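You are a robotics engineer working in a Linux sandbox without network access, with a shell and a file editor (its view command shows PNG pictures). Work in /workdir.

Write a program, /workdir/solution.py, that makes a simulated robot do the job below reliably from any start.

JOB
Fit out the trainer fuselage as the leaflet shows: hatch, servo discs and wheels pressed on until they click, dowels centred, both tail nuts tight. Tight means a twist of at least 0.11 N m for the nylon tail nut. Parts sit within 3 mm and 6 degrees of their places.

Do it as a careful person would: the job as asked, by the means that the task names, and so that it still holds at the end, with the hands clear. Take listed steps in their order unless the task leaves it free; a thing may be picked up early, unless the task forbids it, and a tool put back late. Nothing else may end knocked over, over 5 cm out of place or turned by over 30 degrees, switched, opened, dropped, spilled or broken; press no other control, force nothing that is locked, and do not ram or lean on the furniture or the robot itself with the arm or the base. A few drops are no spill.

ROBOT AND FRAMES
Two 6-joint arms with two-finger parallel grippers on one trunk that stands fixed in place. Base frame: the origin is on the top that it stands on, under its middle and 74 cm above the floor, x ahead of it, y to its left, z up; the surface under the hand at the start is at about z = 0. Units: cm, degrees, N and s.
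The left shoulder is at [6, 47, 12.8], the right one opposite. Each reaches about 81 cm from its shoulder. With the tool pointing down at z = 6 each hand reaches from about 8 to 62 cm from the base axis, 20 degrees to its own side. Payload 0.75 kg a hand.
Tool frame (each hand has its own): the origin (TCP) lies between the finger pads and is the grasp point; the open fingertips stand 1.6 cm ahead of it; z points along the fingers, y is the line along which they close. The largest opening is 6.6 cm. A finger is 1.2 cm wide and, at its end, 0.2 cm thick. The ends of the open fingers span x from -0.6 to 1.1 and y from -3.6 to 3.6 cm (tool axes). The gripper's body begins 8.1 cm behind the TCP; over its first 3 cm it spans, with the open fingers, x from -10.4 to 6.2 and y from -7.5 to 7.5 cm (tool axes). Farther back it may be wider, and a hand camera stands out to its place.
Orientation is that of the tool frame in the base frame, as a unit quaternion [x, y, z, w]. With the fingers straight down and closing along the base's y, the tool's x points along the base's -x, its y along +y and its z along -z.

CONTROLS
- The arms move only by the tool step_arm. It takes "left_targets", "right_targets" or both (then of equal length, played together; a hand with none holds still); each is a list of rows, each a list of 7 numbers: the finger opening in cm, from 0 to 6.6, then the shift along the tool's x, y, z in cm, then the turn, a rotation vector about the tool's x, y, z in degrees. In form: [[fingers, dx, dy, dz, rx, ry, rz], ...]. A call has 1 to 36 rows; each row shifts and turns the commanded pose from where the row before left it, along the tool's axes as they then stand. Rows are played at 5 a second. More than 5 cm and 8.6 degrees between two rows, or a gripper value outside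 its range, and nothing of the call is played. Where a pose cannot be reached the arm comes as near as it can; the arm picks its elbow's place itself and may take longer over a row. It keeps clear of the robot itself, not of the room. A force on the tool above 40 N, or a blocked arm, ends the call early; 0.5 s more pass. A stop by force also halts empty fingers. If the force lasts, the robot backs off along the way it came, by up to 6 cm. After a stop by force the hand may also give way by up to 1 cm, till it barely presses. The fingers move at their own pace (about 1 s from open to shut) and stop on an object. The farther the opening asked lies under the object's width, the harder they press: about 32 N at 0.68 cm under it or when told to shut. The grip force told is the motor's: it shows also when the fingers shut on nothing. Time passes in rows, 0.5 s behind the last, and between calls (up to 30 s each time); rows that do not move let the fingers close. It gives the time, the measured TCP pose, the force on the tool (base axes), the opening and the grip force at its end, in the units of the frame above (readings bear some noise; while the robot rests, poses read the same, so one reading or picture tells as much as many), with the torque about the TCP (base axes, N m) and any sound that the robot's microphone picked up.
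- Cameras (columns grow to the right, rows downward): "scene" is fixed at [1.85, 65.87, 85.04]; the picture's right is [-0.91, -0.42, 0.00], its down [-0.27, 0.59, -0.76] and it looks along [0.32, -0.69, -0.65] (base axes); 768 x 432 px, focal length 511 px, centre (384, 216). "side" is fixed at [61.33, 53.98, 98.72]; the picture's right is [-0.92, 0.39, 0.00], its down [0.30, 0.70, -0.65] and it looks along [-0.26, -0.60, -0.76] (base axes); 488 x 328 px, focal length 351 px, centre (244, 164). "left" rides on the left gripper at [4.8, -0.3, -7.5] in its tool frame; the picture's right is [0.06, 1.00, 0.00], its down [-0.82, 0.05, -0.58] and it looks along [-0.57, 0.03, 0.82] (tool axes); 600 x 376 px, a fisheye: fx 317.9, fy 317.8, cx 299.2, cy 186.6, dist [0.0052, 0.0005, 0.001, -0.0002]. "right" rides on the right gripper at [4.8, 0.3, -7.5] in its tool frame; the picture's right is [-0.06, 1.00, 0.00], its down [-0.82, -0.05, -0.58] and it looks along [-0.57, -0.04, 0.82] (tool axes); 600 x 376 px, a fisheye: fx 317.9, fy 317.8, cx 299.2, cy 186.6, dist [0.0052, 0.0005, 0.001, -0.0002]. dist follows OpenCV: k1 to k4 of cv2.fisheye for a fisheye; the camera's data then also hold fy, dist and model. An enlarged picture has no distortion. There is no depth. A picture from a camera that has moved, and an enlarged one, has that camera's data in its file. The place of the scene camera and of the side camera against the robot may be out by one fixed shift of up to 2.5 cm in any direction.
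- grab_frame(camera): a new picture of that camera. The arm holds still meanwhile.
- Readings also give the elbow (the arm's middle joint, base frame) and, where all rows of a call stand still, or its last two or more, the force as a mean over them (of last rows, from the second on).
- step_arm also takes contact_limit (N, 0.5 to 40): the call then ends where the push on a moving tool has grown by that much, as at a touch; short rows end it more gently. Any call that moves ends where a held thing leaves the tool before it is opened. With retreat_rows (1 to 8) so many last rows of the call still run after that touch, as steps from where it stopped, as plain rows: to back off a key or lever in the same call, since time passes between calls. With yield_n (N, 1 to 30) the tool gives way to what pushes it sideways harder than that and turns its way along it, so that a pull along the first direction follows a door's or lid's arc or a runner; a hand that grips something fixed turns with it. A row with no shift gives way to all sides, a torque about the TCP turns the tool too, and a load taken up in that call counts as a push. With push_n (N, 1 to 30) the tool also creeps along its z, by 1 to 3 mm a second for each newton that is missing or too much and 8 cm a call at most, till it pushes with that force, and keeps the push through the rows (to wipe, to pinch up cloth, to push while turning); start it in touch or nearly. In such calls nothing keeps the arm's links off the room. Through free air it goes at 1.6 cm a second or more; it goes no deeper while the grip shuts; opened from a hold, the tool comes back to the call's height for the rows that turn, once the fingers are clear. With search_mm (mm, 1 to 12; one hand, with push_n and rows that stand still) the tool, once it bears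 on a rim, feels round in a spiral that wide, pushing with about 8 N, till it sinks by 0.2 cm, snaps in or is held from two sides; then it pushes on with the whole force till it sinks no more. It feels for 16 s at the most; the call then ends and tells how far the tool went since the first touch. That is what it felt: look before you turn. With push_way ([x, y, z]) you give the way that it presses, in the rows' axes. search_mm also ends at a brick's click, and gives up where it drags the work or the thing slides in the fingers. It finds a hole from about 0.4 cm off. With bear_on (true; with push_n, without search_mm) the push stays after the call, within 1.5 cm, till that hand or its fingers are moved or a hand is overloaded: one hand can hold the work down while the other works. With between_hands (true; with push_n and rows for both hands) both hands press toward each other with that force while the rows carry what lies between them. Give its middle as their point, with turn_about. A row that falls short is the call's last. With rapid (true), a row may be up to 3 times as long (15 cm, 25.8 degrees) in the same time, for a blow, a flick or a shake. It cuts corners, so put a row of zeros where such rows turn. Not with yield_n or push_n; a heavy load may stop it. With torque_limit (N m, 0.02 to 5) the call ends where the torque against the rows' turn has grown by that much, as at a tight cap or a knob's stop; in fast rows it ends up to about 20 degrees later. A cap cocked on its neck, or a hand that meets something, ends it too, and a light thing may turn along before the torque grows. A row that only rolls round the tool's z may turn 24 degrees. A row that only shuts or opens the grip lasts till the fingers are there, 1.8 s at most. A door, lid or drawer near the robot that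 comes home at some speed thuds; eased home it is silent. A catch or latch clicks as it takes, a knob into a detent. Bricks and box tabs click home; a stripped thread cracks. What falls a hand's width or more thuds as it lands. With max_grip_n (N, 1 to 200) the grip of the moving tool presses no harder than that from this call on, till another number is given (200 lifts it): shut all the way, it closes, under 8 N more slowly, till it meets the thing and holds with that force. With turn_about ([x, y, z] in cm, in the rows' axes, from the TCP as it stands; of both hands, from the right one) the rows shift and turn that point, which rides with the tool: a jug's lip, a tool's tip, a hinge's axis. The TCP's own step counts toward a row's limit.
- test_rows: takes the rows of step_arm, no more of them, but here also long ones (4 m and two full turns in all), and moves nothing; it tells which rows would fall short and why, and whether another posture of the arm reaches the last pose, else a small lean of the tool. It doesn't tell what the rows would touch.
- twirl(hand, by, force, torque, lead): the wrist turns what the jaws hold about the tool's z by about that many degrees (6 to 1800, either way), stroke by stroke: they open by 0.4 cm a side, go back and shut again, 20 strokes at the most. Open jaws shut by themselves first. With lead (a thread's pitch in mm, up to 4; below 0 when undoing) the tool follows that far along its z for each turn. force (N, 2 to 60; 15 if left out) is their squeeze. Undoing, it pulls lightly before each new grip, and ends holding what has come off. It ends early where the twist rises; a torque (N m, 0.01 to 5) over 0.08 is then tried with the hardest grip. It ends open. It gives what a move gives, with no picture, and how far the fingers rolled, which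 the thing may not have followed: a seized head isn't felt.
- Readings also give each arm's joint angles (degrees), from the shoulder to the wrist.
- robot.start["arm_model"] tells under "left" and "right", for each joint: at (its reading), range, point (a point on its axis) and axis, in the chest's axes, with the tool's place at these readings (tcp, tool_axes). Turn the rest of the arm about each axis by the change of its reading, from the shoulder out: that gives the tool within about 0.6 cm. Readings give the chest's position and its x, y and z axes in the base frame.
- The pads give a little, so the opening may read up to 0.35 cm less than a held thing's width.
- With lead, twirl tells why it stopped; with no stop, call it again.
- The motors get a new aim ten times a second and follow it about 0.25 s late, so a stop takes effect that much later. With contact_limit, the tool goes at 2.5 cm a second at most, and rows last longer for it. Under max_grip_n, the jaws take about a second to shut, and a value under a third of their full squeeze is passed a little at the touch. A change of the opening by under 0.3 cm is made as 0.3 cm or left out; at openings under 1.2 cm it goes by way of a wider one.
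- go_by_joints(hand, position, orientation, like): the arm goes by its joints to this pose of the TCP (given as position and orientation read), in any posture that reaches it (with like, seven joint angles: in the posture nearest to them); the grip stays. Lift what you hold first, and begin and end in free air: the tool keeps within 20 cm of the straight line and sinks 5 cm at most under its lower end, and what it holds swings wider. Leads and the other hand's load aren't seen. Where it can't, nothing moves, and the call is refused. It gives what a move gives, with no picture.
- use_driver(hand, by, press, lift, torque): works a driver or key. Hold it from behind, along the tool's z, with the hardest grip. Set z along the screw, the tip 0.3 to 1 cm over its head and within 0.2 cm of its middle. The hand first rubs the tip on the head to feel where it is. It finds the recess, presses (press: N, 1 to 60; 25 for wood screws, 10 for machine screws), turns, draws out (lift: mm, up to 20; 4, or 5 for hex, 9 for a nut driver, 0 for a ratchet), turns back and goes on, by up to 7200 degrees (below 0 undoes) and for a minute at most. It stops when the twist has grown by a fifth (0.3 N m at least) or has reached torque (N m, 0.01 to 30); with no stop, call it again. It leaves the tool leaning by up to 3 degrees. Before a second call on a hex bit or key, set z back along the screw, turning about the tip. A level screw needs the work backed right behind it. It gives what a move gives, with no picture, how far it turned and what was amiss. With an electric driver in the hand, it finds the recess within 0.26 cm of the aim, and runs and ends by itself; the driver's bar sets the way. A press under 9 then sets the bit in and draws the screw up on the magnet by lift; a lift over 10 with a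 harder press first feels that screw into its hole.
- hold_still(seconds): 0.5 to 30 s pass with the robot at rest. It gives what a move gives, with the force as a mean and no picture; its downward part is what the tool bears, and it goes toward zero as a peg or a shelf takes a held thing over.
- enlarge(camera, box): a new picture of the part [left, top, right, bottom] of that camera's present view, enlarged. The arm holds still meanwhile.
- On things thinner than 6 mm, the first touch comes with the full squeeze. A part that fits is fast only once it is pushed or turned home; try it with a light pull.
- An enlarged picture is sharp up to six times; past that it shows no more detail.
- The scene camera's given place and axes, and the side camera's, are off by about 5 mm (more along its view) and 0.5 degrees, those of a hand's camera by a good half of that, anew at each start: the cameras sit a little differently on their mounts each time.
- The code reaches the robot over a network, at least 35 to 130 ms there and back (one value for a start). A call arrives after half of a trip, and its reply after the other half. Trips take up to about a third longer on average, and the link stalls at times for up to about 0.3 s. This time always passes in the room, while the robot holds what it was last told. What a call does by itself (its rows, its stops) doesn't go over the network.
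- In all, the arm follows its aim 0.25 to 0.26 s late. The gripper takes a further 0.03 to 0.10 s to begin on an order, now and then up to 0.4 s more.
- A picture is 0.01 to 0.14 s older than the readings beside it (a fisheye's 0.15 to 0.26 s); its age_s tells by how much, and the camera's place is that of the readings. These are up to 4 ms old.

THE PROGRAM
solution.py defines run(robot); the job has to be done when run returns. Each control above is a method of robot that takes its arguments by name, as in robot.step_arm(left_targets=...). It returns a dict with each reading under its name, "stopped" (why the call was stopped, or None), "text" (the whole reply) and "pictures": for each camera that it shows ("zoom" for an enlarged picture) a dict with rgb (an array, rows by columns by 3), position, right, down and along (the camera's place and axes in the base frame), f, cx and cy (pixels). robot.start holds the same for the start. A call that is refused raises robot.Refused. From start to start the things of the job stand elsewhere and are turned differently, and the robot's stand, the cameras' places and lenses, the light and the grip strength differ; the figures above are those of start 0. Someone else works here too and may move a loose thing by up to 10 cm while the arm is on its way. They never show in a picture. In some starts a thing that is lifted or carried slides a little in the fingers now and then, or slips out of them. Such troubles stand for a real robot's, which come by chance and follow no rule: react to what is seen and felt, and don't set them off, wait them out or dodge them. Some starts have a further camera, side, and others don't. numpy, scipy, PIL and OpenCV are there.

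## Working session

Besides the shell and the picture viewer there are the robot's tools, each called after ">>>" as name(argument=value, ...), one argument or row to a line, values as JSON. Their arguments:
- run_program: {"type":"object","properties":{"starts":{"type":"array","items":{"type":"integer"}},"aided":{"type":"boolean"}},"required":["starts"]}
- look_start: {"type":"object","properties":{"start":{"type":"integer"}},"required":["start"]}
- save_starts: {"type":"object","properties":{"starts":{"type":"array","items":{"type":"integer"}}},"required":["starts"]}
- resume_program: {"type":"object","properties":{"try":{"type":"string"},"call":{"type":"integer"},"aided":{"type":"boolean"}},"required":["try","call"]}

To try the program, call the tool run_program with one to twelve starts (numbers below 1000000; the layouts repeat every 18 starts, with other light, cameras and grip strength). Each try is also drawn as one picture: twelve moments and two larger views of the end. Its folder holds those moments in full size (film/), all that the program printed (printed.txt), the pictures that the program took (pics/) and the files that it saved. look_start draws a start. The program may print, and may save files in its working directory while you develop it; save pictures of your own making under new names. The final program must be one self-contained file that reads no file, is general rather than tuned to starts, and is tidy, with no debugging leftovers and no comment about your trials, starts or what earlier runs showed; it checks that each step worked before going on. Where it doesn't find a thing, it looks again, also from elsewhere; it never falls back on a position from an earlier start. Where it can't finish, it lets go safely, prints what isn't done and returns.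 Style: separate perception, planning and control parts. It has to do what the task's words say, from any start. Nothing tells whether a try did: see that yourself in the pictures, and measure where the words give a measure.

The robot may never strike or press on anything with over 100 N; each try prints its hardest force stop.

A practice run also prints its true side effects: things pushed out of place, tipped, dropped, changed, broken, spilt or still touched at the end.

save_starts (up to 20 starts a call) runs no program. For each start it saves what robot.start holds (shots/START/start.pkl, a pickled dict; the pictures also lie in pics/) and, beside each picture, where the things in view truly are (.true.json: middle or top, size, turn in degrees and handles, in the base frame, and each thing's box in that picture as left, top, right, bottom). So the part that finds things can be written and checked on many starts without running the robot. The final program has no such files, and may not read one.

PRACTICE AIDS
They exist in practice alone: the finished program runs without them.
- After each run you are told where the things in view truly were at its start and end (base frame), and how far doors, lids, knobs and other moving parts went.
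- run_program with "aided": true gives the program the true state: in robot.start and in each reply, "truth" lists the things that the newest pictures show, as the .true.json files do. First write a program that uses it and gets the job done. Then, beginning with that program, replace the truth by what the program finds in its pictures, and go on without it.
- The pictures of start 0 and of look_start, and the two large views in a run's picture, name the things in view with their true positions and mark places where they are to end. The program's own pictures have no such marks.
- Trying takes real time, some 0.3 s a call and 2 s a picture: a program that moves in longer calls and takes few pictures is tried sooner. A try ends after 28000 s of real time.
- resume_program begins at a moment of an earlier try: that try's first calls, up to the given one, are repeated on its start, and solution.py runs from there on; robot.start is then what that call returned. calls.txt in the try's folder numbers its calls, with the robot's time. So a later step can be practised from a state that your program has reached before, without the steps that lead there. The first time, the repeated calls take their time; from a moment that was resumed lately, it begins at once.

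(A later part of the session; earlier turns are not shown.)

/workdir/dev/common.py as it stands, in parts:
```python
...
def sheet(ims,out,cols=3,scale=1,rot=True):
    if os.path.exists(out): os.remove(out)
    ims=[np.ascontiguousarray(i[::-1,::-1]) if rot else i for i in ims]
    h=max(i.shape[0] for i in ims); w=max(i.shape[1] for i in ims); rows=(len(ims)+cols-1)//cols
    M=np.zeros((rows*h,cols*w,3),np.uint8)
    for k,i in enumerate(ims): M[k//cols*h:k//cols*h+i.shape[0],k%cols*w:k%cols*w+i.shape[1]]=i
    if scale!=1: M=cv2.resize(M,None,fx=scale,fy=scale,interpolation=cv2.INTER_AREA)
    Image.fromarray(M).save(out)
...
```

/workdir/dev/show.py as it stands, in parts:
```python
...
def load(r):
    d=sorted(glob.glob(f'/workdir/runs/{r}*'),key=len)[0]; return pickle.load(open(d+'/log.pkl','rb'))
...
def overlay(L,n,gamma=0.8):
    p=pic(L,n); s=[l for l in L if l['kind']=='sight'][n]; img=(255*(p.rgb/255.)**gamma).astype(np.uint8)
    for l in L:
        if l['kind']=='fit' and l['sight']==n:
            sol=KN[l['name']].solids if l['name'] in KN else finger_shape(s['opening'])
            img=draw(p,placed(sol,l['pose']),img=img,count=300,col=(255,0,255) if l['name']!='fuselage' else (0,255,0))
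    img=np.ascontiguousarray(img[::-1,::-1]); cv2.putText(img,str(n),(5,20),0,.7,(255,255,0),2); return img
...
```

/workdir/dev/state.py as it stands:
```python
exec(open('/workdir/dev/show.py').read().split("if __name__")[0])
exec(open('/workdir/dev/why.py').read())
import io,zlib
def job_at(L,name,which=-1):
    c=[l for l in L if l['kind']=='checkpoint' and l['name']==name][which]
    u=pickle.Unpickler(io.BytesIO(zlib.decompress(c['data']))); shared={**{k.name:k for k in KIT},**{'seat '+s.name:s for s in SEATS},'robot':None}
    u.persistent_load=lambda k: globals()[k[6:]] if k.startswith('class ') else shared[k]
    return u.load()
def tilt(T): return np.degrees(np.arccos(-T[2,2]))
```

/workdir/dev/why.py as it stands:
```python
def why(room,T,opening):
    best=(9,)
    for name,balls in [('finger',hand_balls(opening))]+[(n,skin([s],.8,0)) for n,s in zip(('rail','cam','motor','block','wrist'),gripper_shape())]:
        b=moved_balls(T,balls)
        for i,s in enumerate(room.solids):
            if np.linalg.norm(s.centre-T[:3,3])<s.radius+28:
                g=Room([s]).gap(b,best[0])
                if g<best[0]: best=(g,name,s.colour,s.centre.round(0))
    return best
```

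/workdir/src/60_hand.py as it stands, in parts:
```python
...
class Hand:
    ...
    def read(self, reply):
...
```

View /workdir/v/a.png

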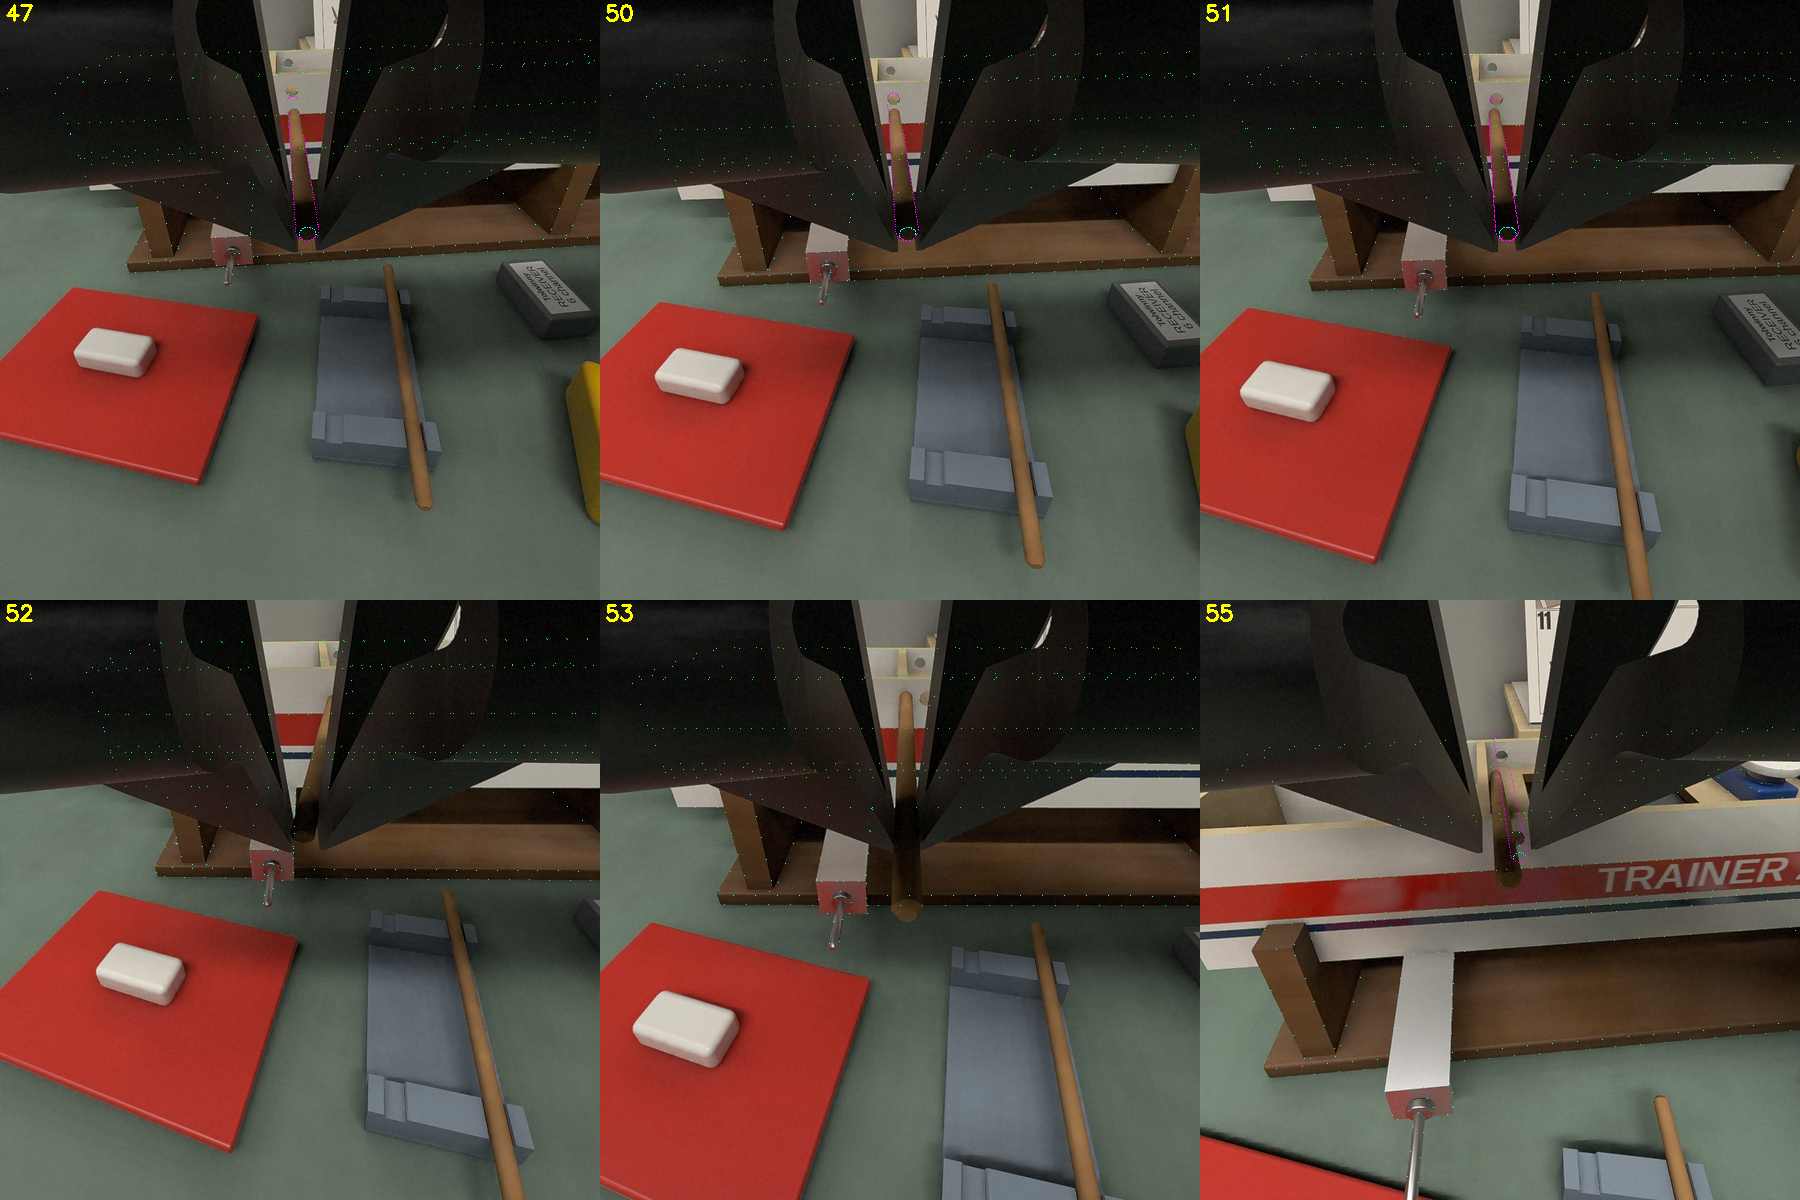

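```bash
cd /workdir && python3 - <<'EOF'
exec(open('/workdir/dev/state.py').read())
ims=[]
for r,ns in (('026_start11',(55,56,58)),('026_start4',(38,39,50))):
    L=load(r); ims+=[overlay(L,n) for n in ns]
sheet(ims,'/workdir/v/a.png',3,1,rot=False)
EOF
```

```text
(no output)
```

View /workdir/v/a.png

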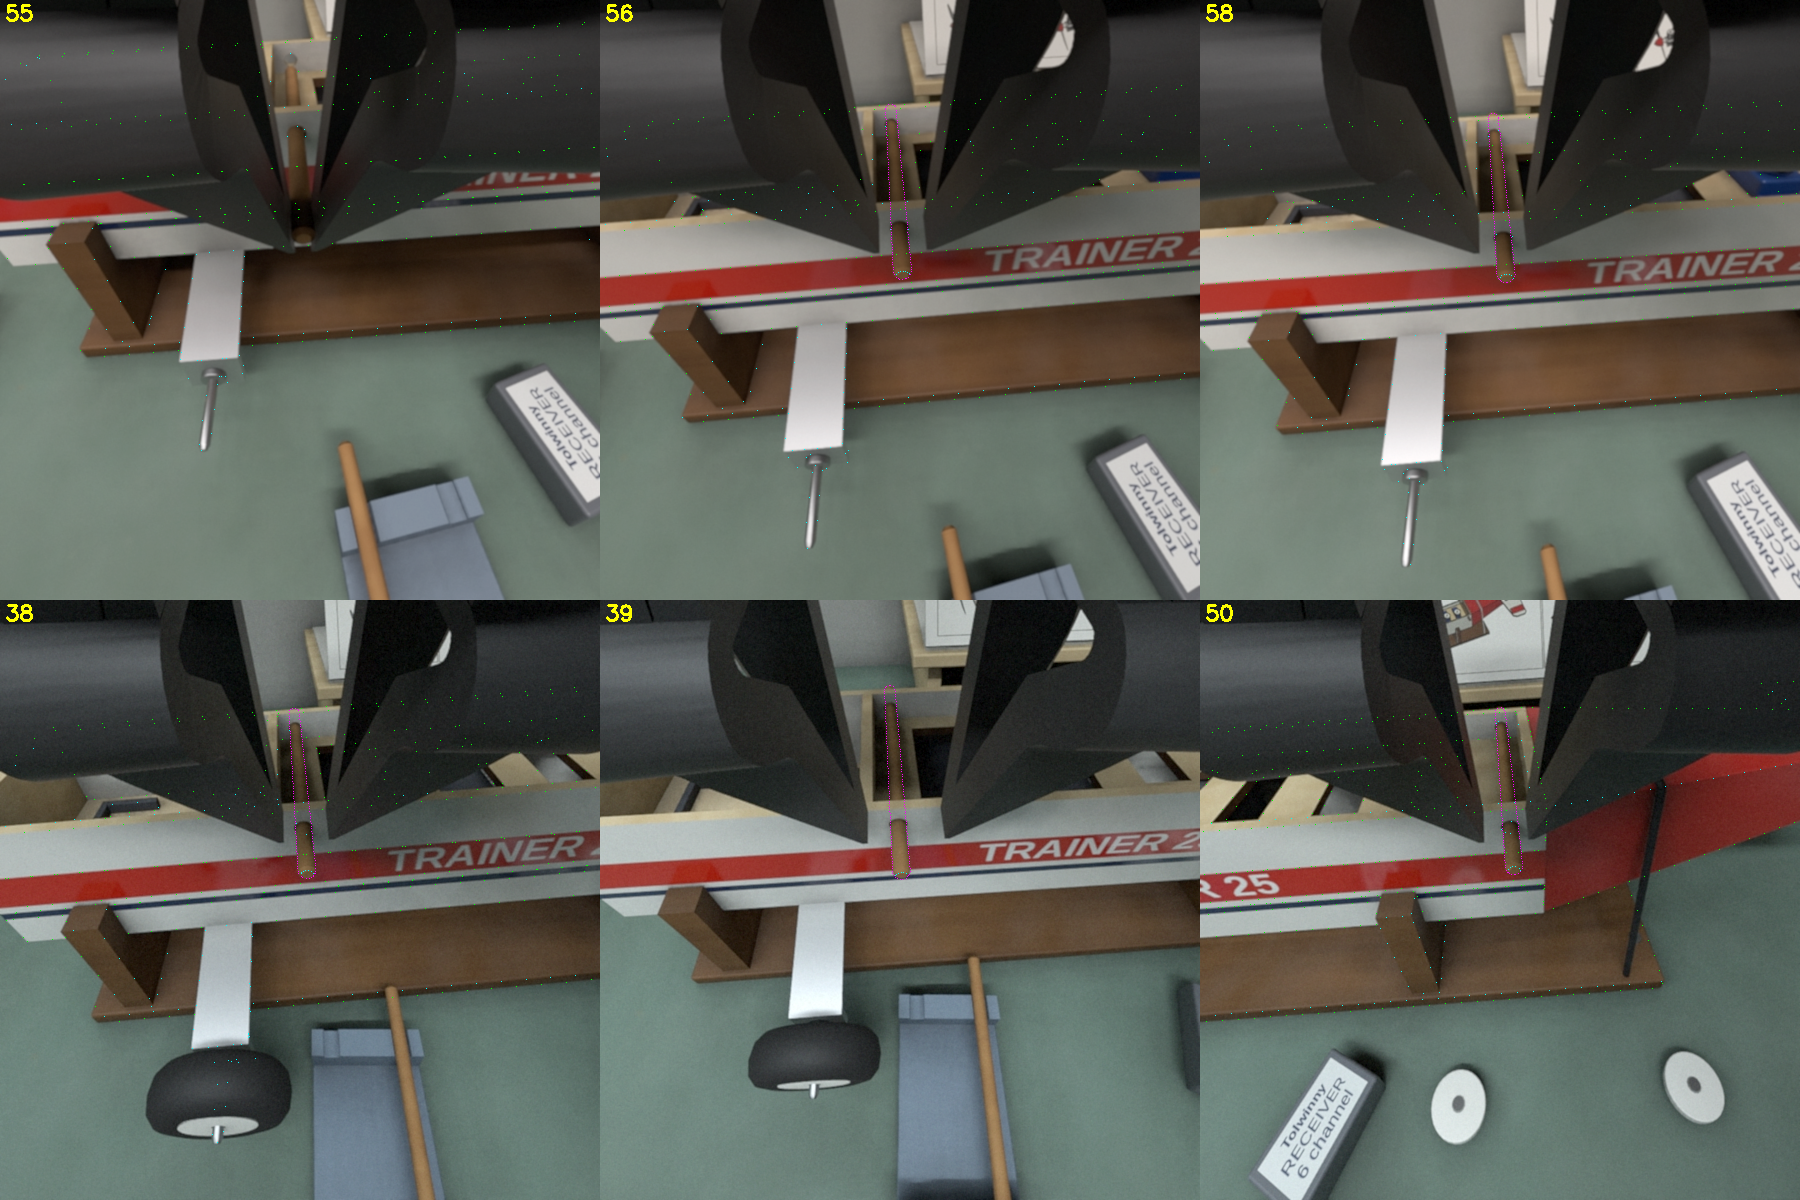

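```bash
cd /workdir; ls; wc -l src/*.py; cat src/70_job.py
```

```text
__pycache__
body.py
build.sh
dev
devlib.py
montage.py
pics
runs
shots
solution.py
src
start0
v
   105 src/10_geometry.py
    58 src/15_arm.py
   108 src/20_solids.py
    68 src/30_shapes.py
    77 src/32_parts.py
   208 src/40_fit.py
   175 src/42_detect.py
    95 src/44_calibration.py
   129 src/46_scene.py
    69 src/50_room.py
   155 src/52_grips.py
   272 src/54_plan.py
   182 src/60_hand.py
   213 src/65_insert.py
   293 src/70_job.py
  2207 total


# ======================================================================================================
# THE JOB
# ======================================================================================================
WIDE, CLOSE = [95, 0, 505, 10], [100, 0, 500, 200]
FUSELAGE_VIEWS = [("right", (-25, 2, 10)), ("right", (-50, 0, 10)), ("left", (-6, 2, 10))]
TABLE_VIEWS = [(14, -9), (15, 12), (14, 27), (-6, 22), (-26, 22), (-46, 21), (-65, 14), (-66, -2)]
APPROACH = ((1.5, 0), (0.8, 1), (0.2, 0.7))


class Job:
    def __init__(self, robot):
        self.robot, self.calibration, self.scene = robot, Calibration(robot.start), Scene()
        self.planner = Planner(self.calibration, self.scene)
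        self.hands = {side: Hand(robot, self.calibration, side) for side in SIDES}

    # ---- moving and looking
    def go(self, hand, joints, opening=None):
        hand.fingers = hand.fingers if opening is None else opening
        balls = hand.balls() if opening is None else np.vstack([hand.balls(), hand.balls(opening)])
        hand.travel(self.planner.route(hand.side, hand.joints, joints, balls, hand.load))

    def park(self, hand):
        if np.abs(hand.joints - PARKED[hand.side]).max() > 5:
            self.go(hand, PARKED[hand.side])

    def move(self, hand, tool, opening=None):
        """Takes a tool to a pose, after sending the other arm home."""
        self.park(next(other for other in self.hands.values() if other is not hand))
        joints = self.calibration.joints(hand.side, tool)
        if np.isnan(joints).any():
            raise Trouble("out of reach")
        self.go(hand, joints, opening)

    def look(self, hand, box):
        return Sight(self.calibration, hand.side, hand.picture(box), hand.opening)

    def look_at(self, point, sides=SIDES, distance=38):
        side, tool = self.planner.view(np.array(point, float), distance, sides)
        self.move(self.hands[side], tool, MAX_OPENING)
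        return self.look(self.hands[side], WIDE)

    # ---- finding things
    def survey(self):
        picture = Picture(self.robot.start["pictures"]["scene"])
        colouring = Colouring(picture, inverse(self.calibration.fuselage) @ picture.camera)
        self.calibration.move_fuselage(notice_fuselage(colouring, (24, 15, 20)))
        sights = []
        for side, point in FUSELAGE_VIEWS:
            sight = self.look_at(point, [side], 34)
            sight.fix_on_fingers()
            if not sights:
                self.calibration.move_fuselage(notice_fuselage(sight.colouring(), (9, 6, 4), sight.hand()))
            if not sight.fix_on_fuselage():
                raise Trouble("the fuselage was not found")
            sights.append(sight)
        sights = []
        for x, y in TABLE_VIEWS:
            sights.append(self.look_at((x, y, 0), ["left" if x > -15 else "right"]))
            sights[-1].fix_on_fuselage()
        for thing in self.scene.adopt([thing for sight in sights for thing in sight.candidates(KIT)]):
            self.scene.stands += placed(thing.kind.stand, thing.pose)

    def update_from(self, sight):
        """Forgets the loose things that a picture should show and doesn't, and takes in the missing ones that it shows."""
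        sight.fix_on_fuselage(self.scene.solids())
        for thing in list(self.scene.loose):
            if sight.shows(thing):
                seen = sight.measure(thing, thing.leeway(0.2, 2), self.scene.solids(thing))
                if seen.quality < 0.5:
                    self.scene.loose.remove(thing)
        self.scene.adopt(sight.candidates([kind for kind in KIT if self.scene.missing(kind)]))

    def search(self, kind, last):
        """Looks for a missing thing: first where it was last, then farther and farther from there."""
        for x, y in [last, *sorted(TABLE_VIEWS, key=lambda view: np.linalg.norm(view - last))]:
            self.update_from(self.look_at((x, y, 0)))
            if not self.scene.missing(kind):
                return

    def locate(self, hand, thing):
        """Measures from close by where a thing lies."""
        seen = self.look(hand, CLOSE).measure(thing, thing.leeway(0.4, 4), self.scene.solids(thing))
        if seen.quality < 0.52:
            raise Trouble("it is not where it was")
        thing.pose = seen.pose

    # ---- picking up
    def take(self, hand, plan):
        thing, grip = plan.thing, plan.grip
        back = approach_distance(thing.kind, grip)
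        self.move(hand, plan.pick(back), grip.open)
        thing.pose = plan.lying
        self.locate(hand, thing)
        plan.lying = thing.pose
        way = plan.pick()[:3, 2]
        for before, trust in APPROACH:
            hand.creep(plan.pick(back - 2.2), way, before, trust)
        if back > 4:
            hand.stroke(plan.pick(back - 2), plan.pick(1.2), 0.7)
        hand.creep(plan.pick(0.6), way, 0.05, 0.6)
        hand.creep(plan.pick(), way, 0)
        hand.set_fingers(0)
        print(thing.kind.name, "grip miss", hand.miss(plan.pick(), (0.3, 0, 1.6)), "width", hand.opening - grip.width, "tilt", 180 - lean(hand.tool), hand.side, hand.reply[hand.side + "_finger_force"])  # DBG
        if abs(hand.opening - grip.width + 0.15) > 0.4 or hand.opening < 0.15:
            raise Trouble("the fingers missed it")
        hand.load, hand.hold, hand.span = thing, inverse(hand.tool) @ thing.pose, hand.opening

    def check_hold(self, hand, measure=True):
        """Takes a picture and measures in it how the load sits in the fingers."""
        sight, kind, others = self.look(hand, CLOSE), hand.load.kind, self.scene.solids(hand.load)
        tip = shift(0.3, 0, 1.2)
        if measure:
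            held = sight.measure_held(kind, hand.hold, doubt(0.15, 2.5, tip), others)
            for enough, along, about in ((0.85, 0.5, 8), (0.5, 1.0, 20)):
                if held.quality < enough:
                    slid = sight.measure_held(kind, hand.hold, doubt([along, 0.1, along], [2.5, about, 2.5], tip), others)
                    held = slid if slid.quality > max(held.quality + 0.06, 0.5) else held
            if held.quality < 0.33:
                raise Trouble("it is not in the hand as it was")
            hand.hold = held.pose
        sight.carried = placed(kind.solids, hand.hold)
        return sight

    def make_room(self, thing, seat):
        """Swings the tailplane round on its stand, to where the hand has room to grip it."""
        hand = self.hands["right"]
        self.move(hand, shift(z=3) @ self.planner.nudge(thing, seat)[0], 3)
        self.locate(hand, thing)
        start, goal, due = self.planner.nudge(thing, seat)
        self.move(hand, shift(z=3) @ start, 0)
        for before, trust in (*APPROACH, (0, 0.5)):
            hand.creep(start, -UP, before, trust)
        print("nudging", thing.pose[:3, 3], heading(thing.pose), start[:3, 3], start[:3, 2], hand.miss(start, (0.3, 0, 1.6)))  # DBG
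        hand.stroke(start, goal, 0.3)
        thing.pose = due
        hand.stroke(goal, blend(goal, start, 0.25))
        hand.slide(shift(z=4) @ hand.tool)
        hand.set_fingers(3)
        self.locate(hand, thing)
        print("dragged to", thing.pose[:3, 3], heading(thing.pose), "due", due[:3, 3], heading(due))  # DBG

    # ---- putting in
    def take_bearings(self, hand, measure_hold=True):
        self.check_hold(hand, measure_hold).fix_on_fuselage(self.scene.solids(hand.load))

    def insertion(self, hand, plan):
        return (Mounting if plan.seat.kind is WHEEL else Insertion)(self, hand, plan)

    def back_off(self, hand, distance):
        hand.slide(self.planner.withdrawal(hand.side, hand.tool, hand.balls(), distance))

    def inspect(self, hand, plan):
        """Whether the part that was just let go is seen to sit in its place."""
        thing, seat, sight = plan.thing, plan.seat, self.look(hand, CLOSE)
        sight.fix_on_fuselage(self.scene.solids())
        leeway = doubt(0.2, 2.5, pose(thing.centre))
        if seat.second:
            thing.pose = seat.before(seat.shortfall(thing.pose)[0]) @ plan.seated
            leeway = doubt(0.03 + 0.35 * np.abs(seat.way), 0.4, pose(thing.centre))
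        seen = sight.measure(thing, leeway, self.scene.solids(thing))
        short, aside = seat.shortfall(seen.pose)
        print(seat.name, "seen", seen.quality, "short", short, "aside", aside, "angle", angle_between(seen.pose, plan.seated))  # DBG
        if seen.quality < 0.45:
            raise Trouble("it is not where it was put")
        thing.pose = seen.pose
        if seat.clicks:
            return hand.clicked() and np.hypot(short, aside) < 0.6
        return aside < 0.3 and abs(short - seat.short) < (0.2 if seat.second else 0.3)

    def put_back(self, hand, plan):
        """Draws the load out of its seat and lays it where it came from."""
        short, aside = plan.seat.shortfall(hand.tool @ hand.hold)
        if -1 < short < plan.seat.clear + 0.3 and aside < 1.5:
            self.insertion(hand, plan).draw_out()
        spot = Seat.spot(plan.thing.kind, plan.lying)
        Insertion(self, hand, Plan(0, plan.side, plan.grip, plan.thing, plan.lying, spot, plan.lying)).carry_out()

    # ---- tightening
    def tighten(self, nut, seat):
        """Turns a nut stroke by stroke till it stops the hand twice running; tells whether it is then seen to be down."""
        side, tools, entry = self.planner.swing(nut, seat)
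        hand, stops = self.hands[side], 0
        self.move(hand, tools[entry] @ shift(z=-2.5), NUT_OPENING)
        self.look(hand, CLOSE).fix_on_fuselage(self.scene.solids())
        for before, trust in (*APPROACH, (0, 0.5)):
            hand.creep(tools[entry], tools[entry][:3, 2], before, trust)
        marks = np.linspace(0, len(tools) - 1, int(len(tools) / 1.5) + 2)
        path = np.array([np.interp(marks, np.arange(len(tools)), joint) for joint in self.calibration.joints(side, tools).T]).T
        reached = lambda: np.linalg.norm(path - hand.joints, axis=1).argmin()
        print(seat.name, "swing", len(tools), entry, tools[0][:3, 2], tools[-1][:3, 2])  # DBG
        for stroke in range(800 // (len(tools) - 3)):
            hand.follow(path[reached()::-1], NUT_OPENING)
            if stroke and not stops:
                hand.bias = np.clip(hand.bias + 0.5 * (hand.joints - path[0]), -1.5, 1.5)
            miss = hand.miss(tools[0], (0.3, 0, 1.2)) @ tools[0][:3, :3]  # DBG
            try:
                hand.follow(path, 0, torque_limit=0.16)
                stops = 0
            except Stopped:
                stops += 1
            print("stroke", stroke, miss, reached(), "of", len(path), hand.opening, -hand.reply[side + "_moment"][2], hand.reply["stopped"] or "", hand.sounds)  # DBG
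            if stops > 2:
                break
        hand.set_fingers(NUT_OPENING)
        self.back_off(hand, 3)
        sight = self.look(hand, CLOSE)
        sight.fix_on_fuselage(self.scene.solids())
        seen = sight.measure(nut, doubt(0.2, 1, pose(nut.centre)), self.scene.solids(nut))
        print(seat.name, "strokes", stroke, "seen", seen.quality, seen.pose[:3, 3] - seat.pose[:3, 3])  # DBG
        return stops > 2

    # ---- the steps
    def next_plan(self, seat):
        """The next move that brings a part nearer to this seat."""
        if self.scene.missing(seat.kind):
            self.search(seat.kind, seat.pose[:2, 3] + (0, 15))
        things = [thing for thing in self.scene.loose if thing.kind is seat.kind]
        if not things:
            raise Trouble("it was not found")
        covered = [thing for thing in self.planner.covered(seat) if thing.kind is NUT] if seat.kind is TAILPLANE else []
        plan = covered and self.planner.relay(covered[0], SEATS[15])
        return plan or self.planner.choose([thing for thing in things if seat.holds(thing.pose)] or things, seat)

    def carry_out(self, plan):
        hand = self.hands[plan.side]
        hand.sounds = ""
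        self.take(hand, plan)
        if not plan.seat.holds(plan.lying):
            hand.slide(self.planner.lift(hand.side, hand.tool, hand.balls(), plan.thing))
            self.check_hold(hand)
        self.insertion(hand, plan).carry_out()
        return self.inspect(hand, plan)

    def recover(self, plan):
        """Frees the hand after a trouble, and finds the part again; tells whether it is in its place after all."""
        hand, thing = self.hands[plan.side], plan.thing
        self.planner.setbacks.append((plan.side, plan.put() if hand.load else plan.pick()))
        if hand.load and not plan.seat.holds(plan.lying) and not hand.clicked():
            with contextlib.suppress(Trouble):
                self.put_back(hand, plan)
        if hand.load or hand.fingers < hand.opening or hand.fingers == 0:
            if hand.load:
                thing.pose, hand.load = hand.tool @ hand.hold, None
            hand.set_fingers(hand.opening + 1.3)
            self.back_off(hand, 4)
        if plan.seat.holds(thing.pose):
            with contextlib.suppress(Trouble):
                return self.inspect(hand, plan)
        self.scene.loose.remove(thing)
        self.search(thing.kind, thing.centre[:2])
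        return False

    def fit_part(self, seat):
        """Fits a part in its seat, in a limited number of moves."""
        for _ in range(9):
            plan = self.next_plan(seat)
            if plan is None and seat.kind is TAILPLANE:
                self.make_room(next(thing for thing in self.scene.loose if thing.kind is TAILPLANE), seat)
                continue
            if plan is None:
                raise Trouble("no grip reaches both the part and its place")
            try:
                placed_well = self.carry_out(plan)
            except Trouble as trouble:
                print(seat.name, "TROUBLE", trouble, "at", plan.thing.centre, "from", apply(plan.lying, plan.thing.kind.centre))  # DBG
                placed_well = self.recover(plan)
            if placed_well and plan.seat is seat:
                plan.thing.pose = plan.seated
                self.scene.loose.remove(plan.thing)
                self.scene.fitted.append(plan.thing)
                return plan.thing
            if plan.seat is seat:  # DBG
                print(seat.name, "NOT SEATED")  # DBG
        raise Trouble("it would not go into its place")

    def do_step(self, seat):
        thing = self.fit_part(seat)
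        if seat.kind is NUT and not self.tighten(thing, seat):
            raise Trouble("it did not come tight")


def run(robot):
    job = Job(robot)
    job.survey()
    for seat in SEATS:
        try:
            job.do_step(seat)
        except Trouble as trouble:
            print(seat.name, "FAILED", trouble)
    for hand in job.hands.values():
        job.park(hand)
```

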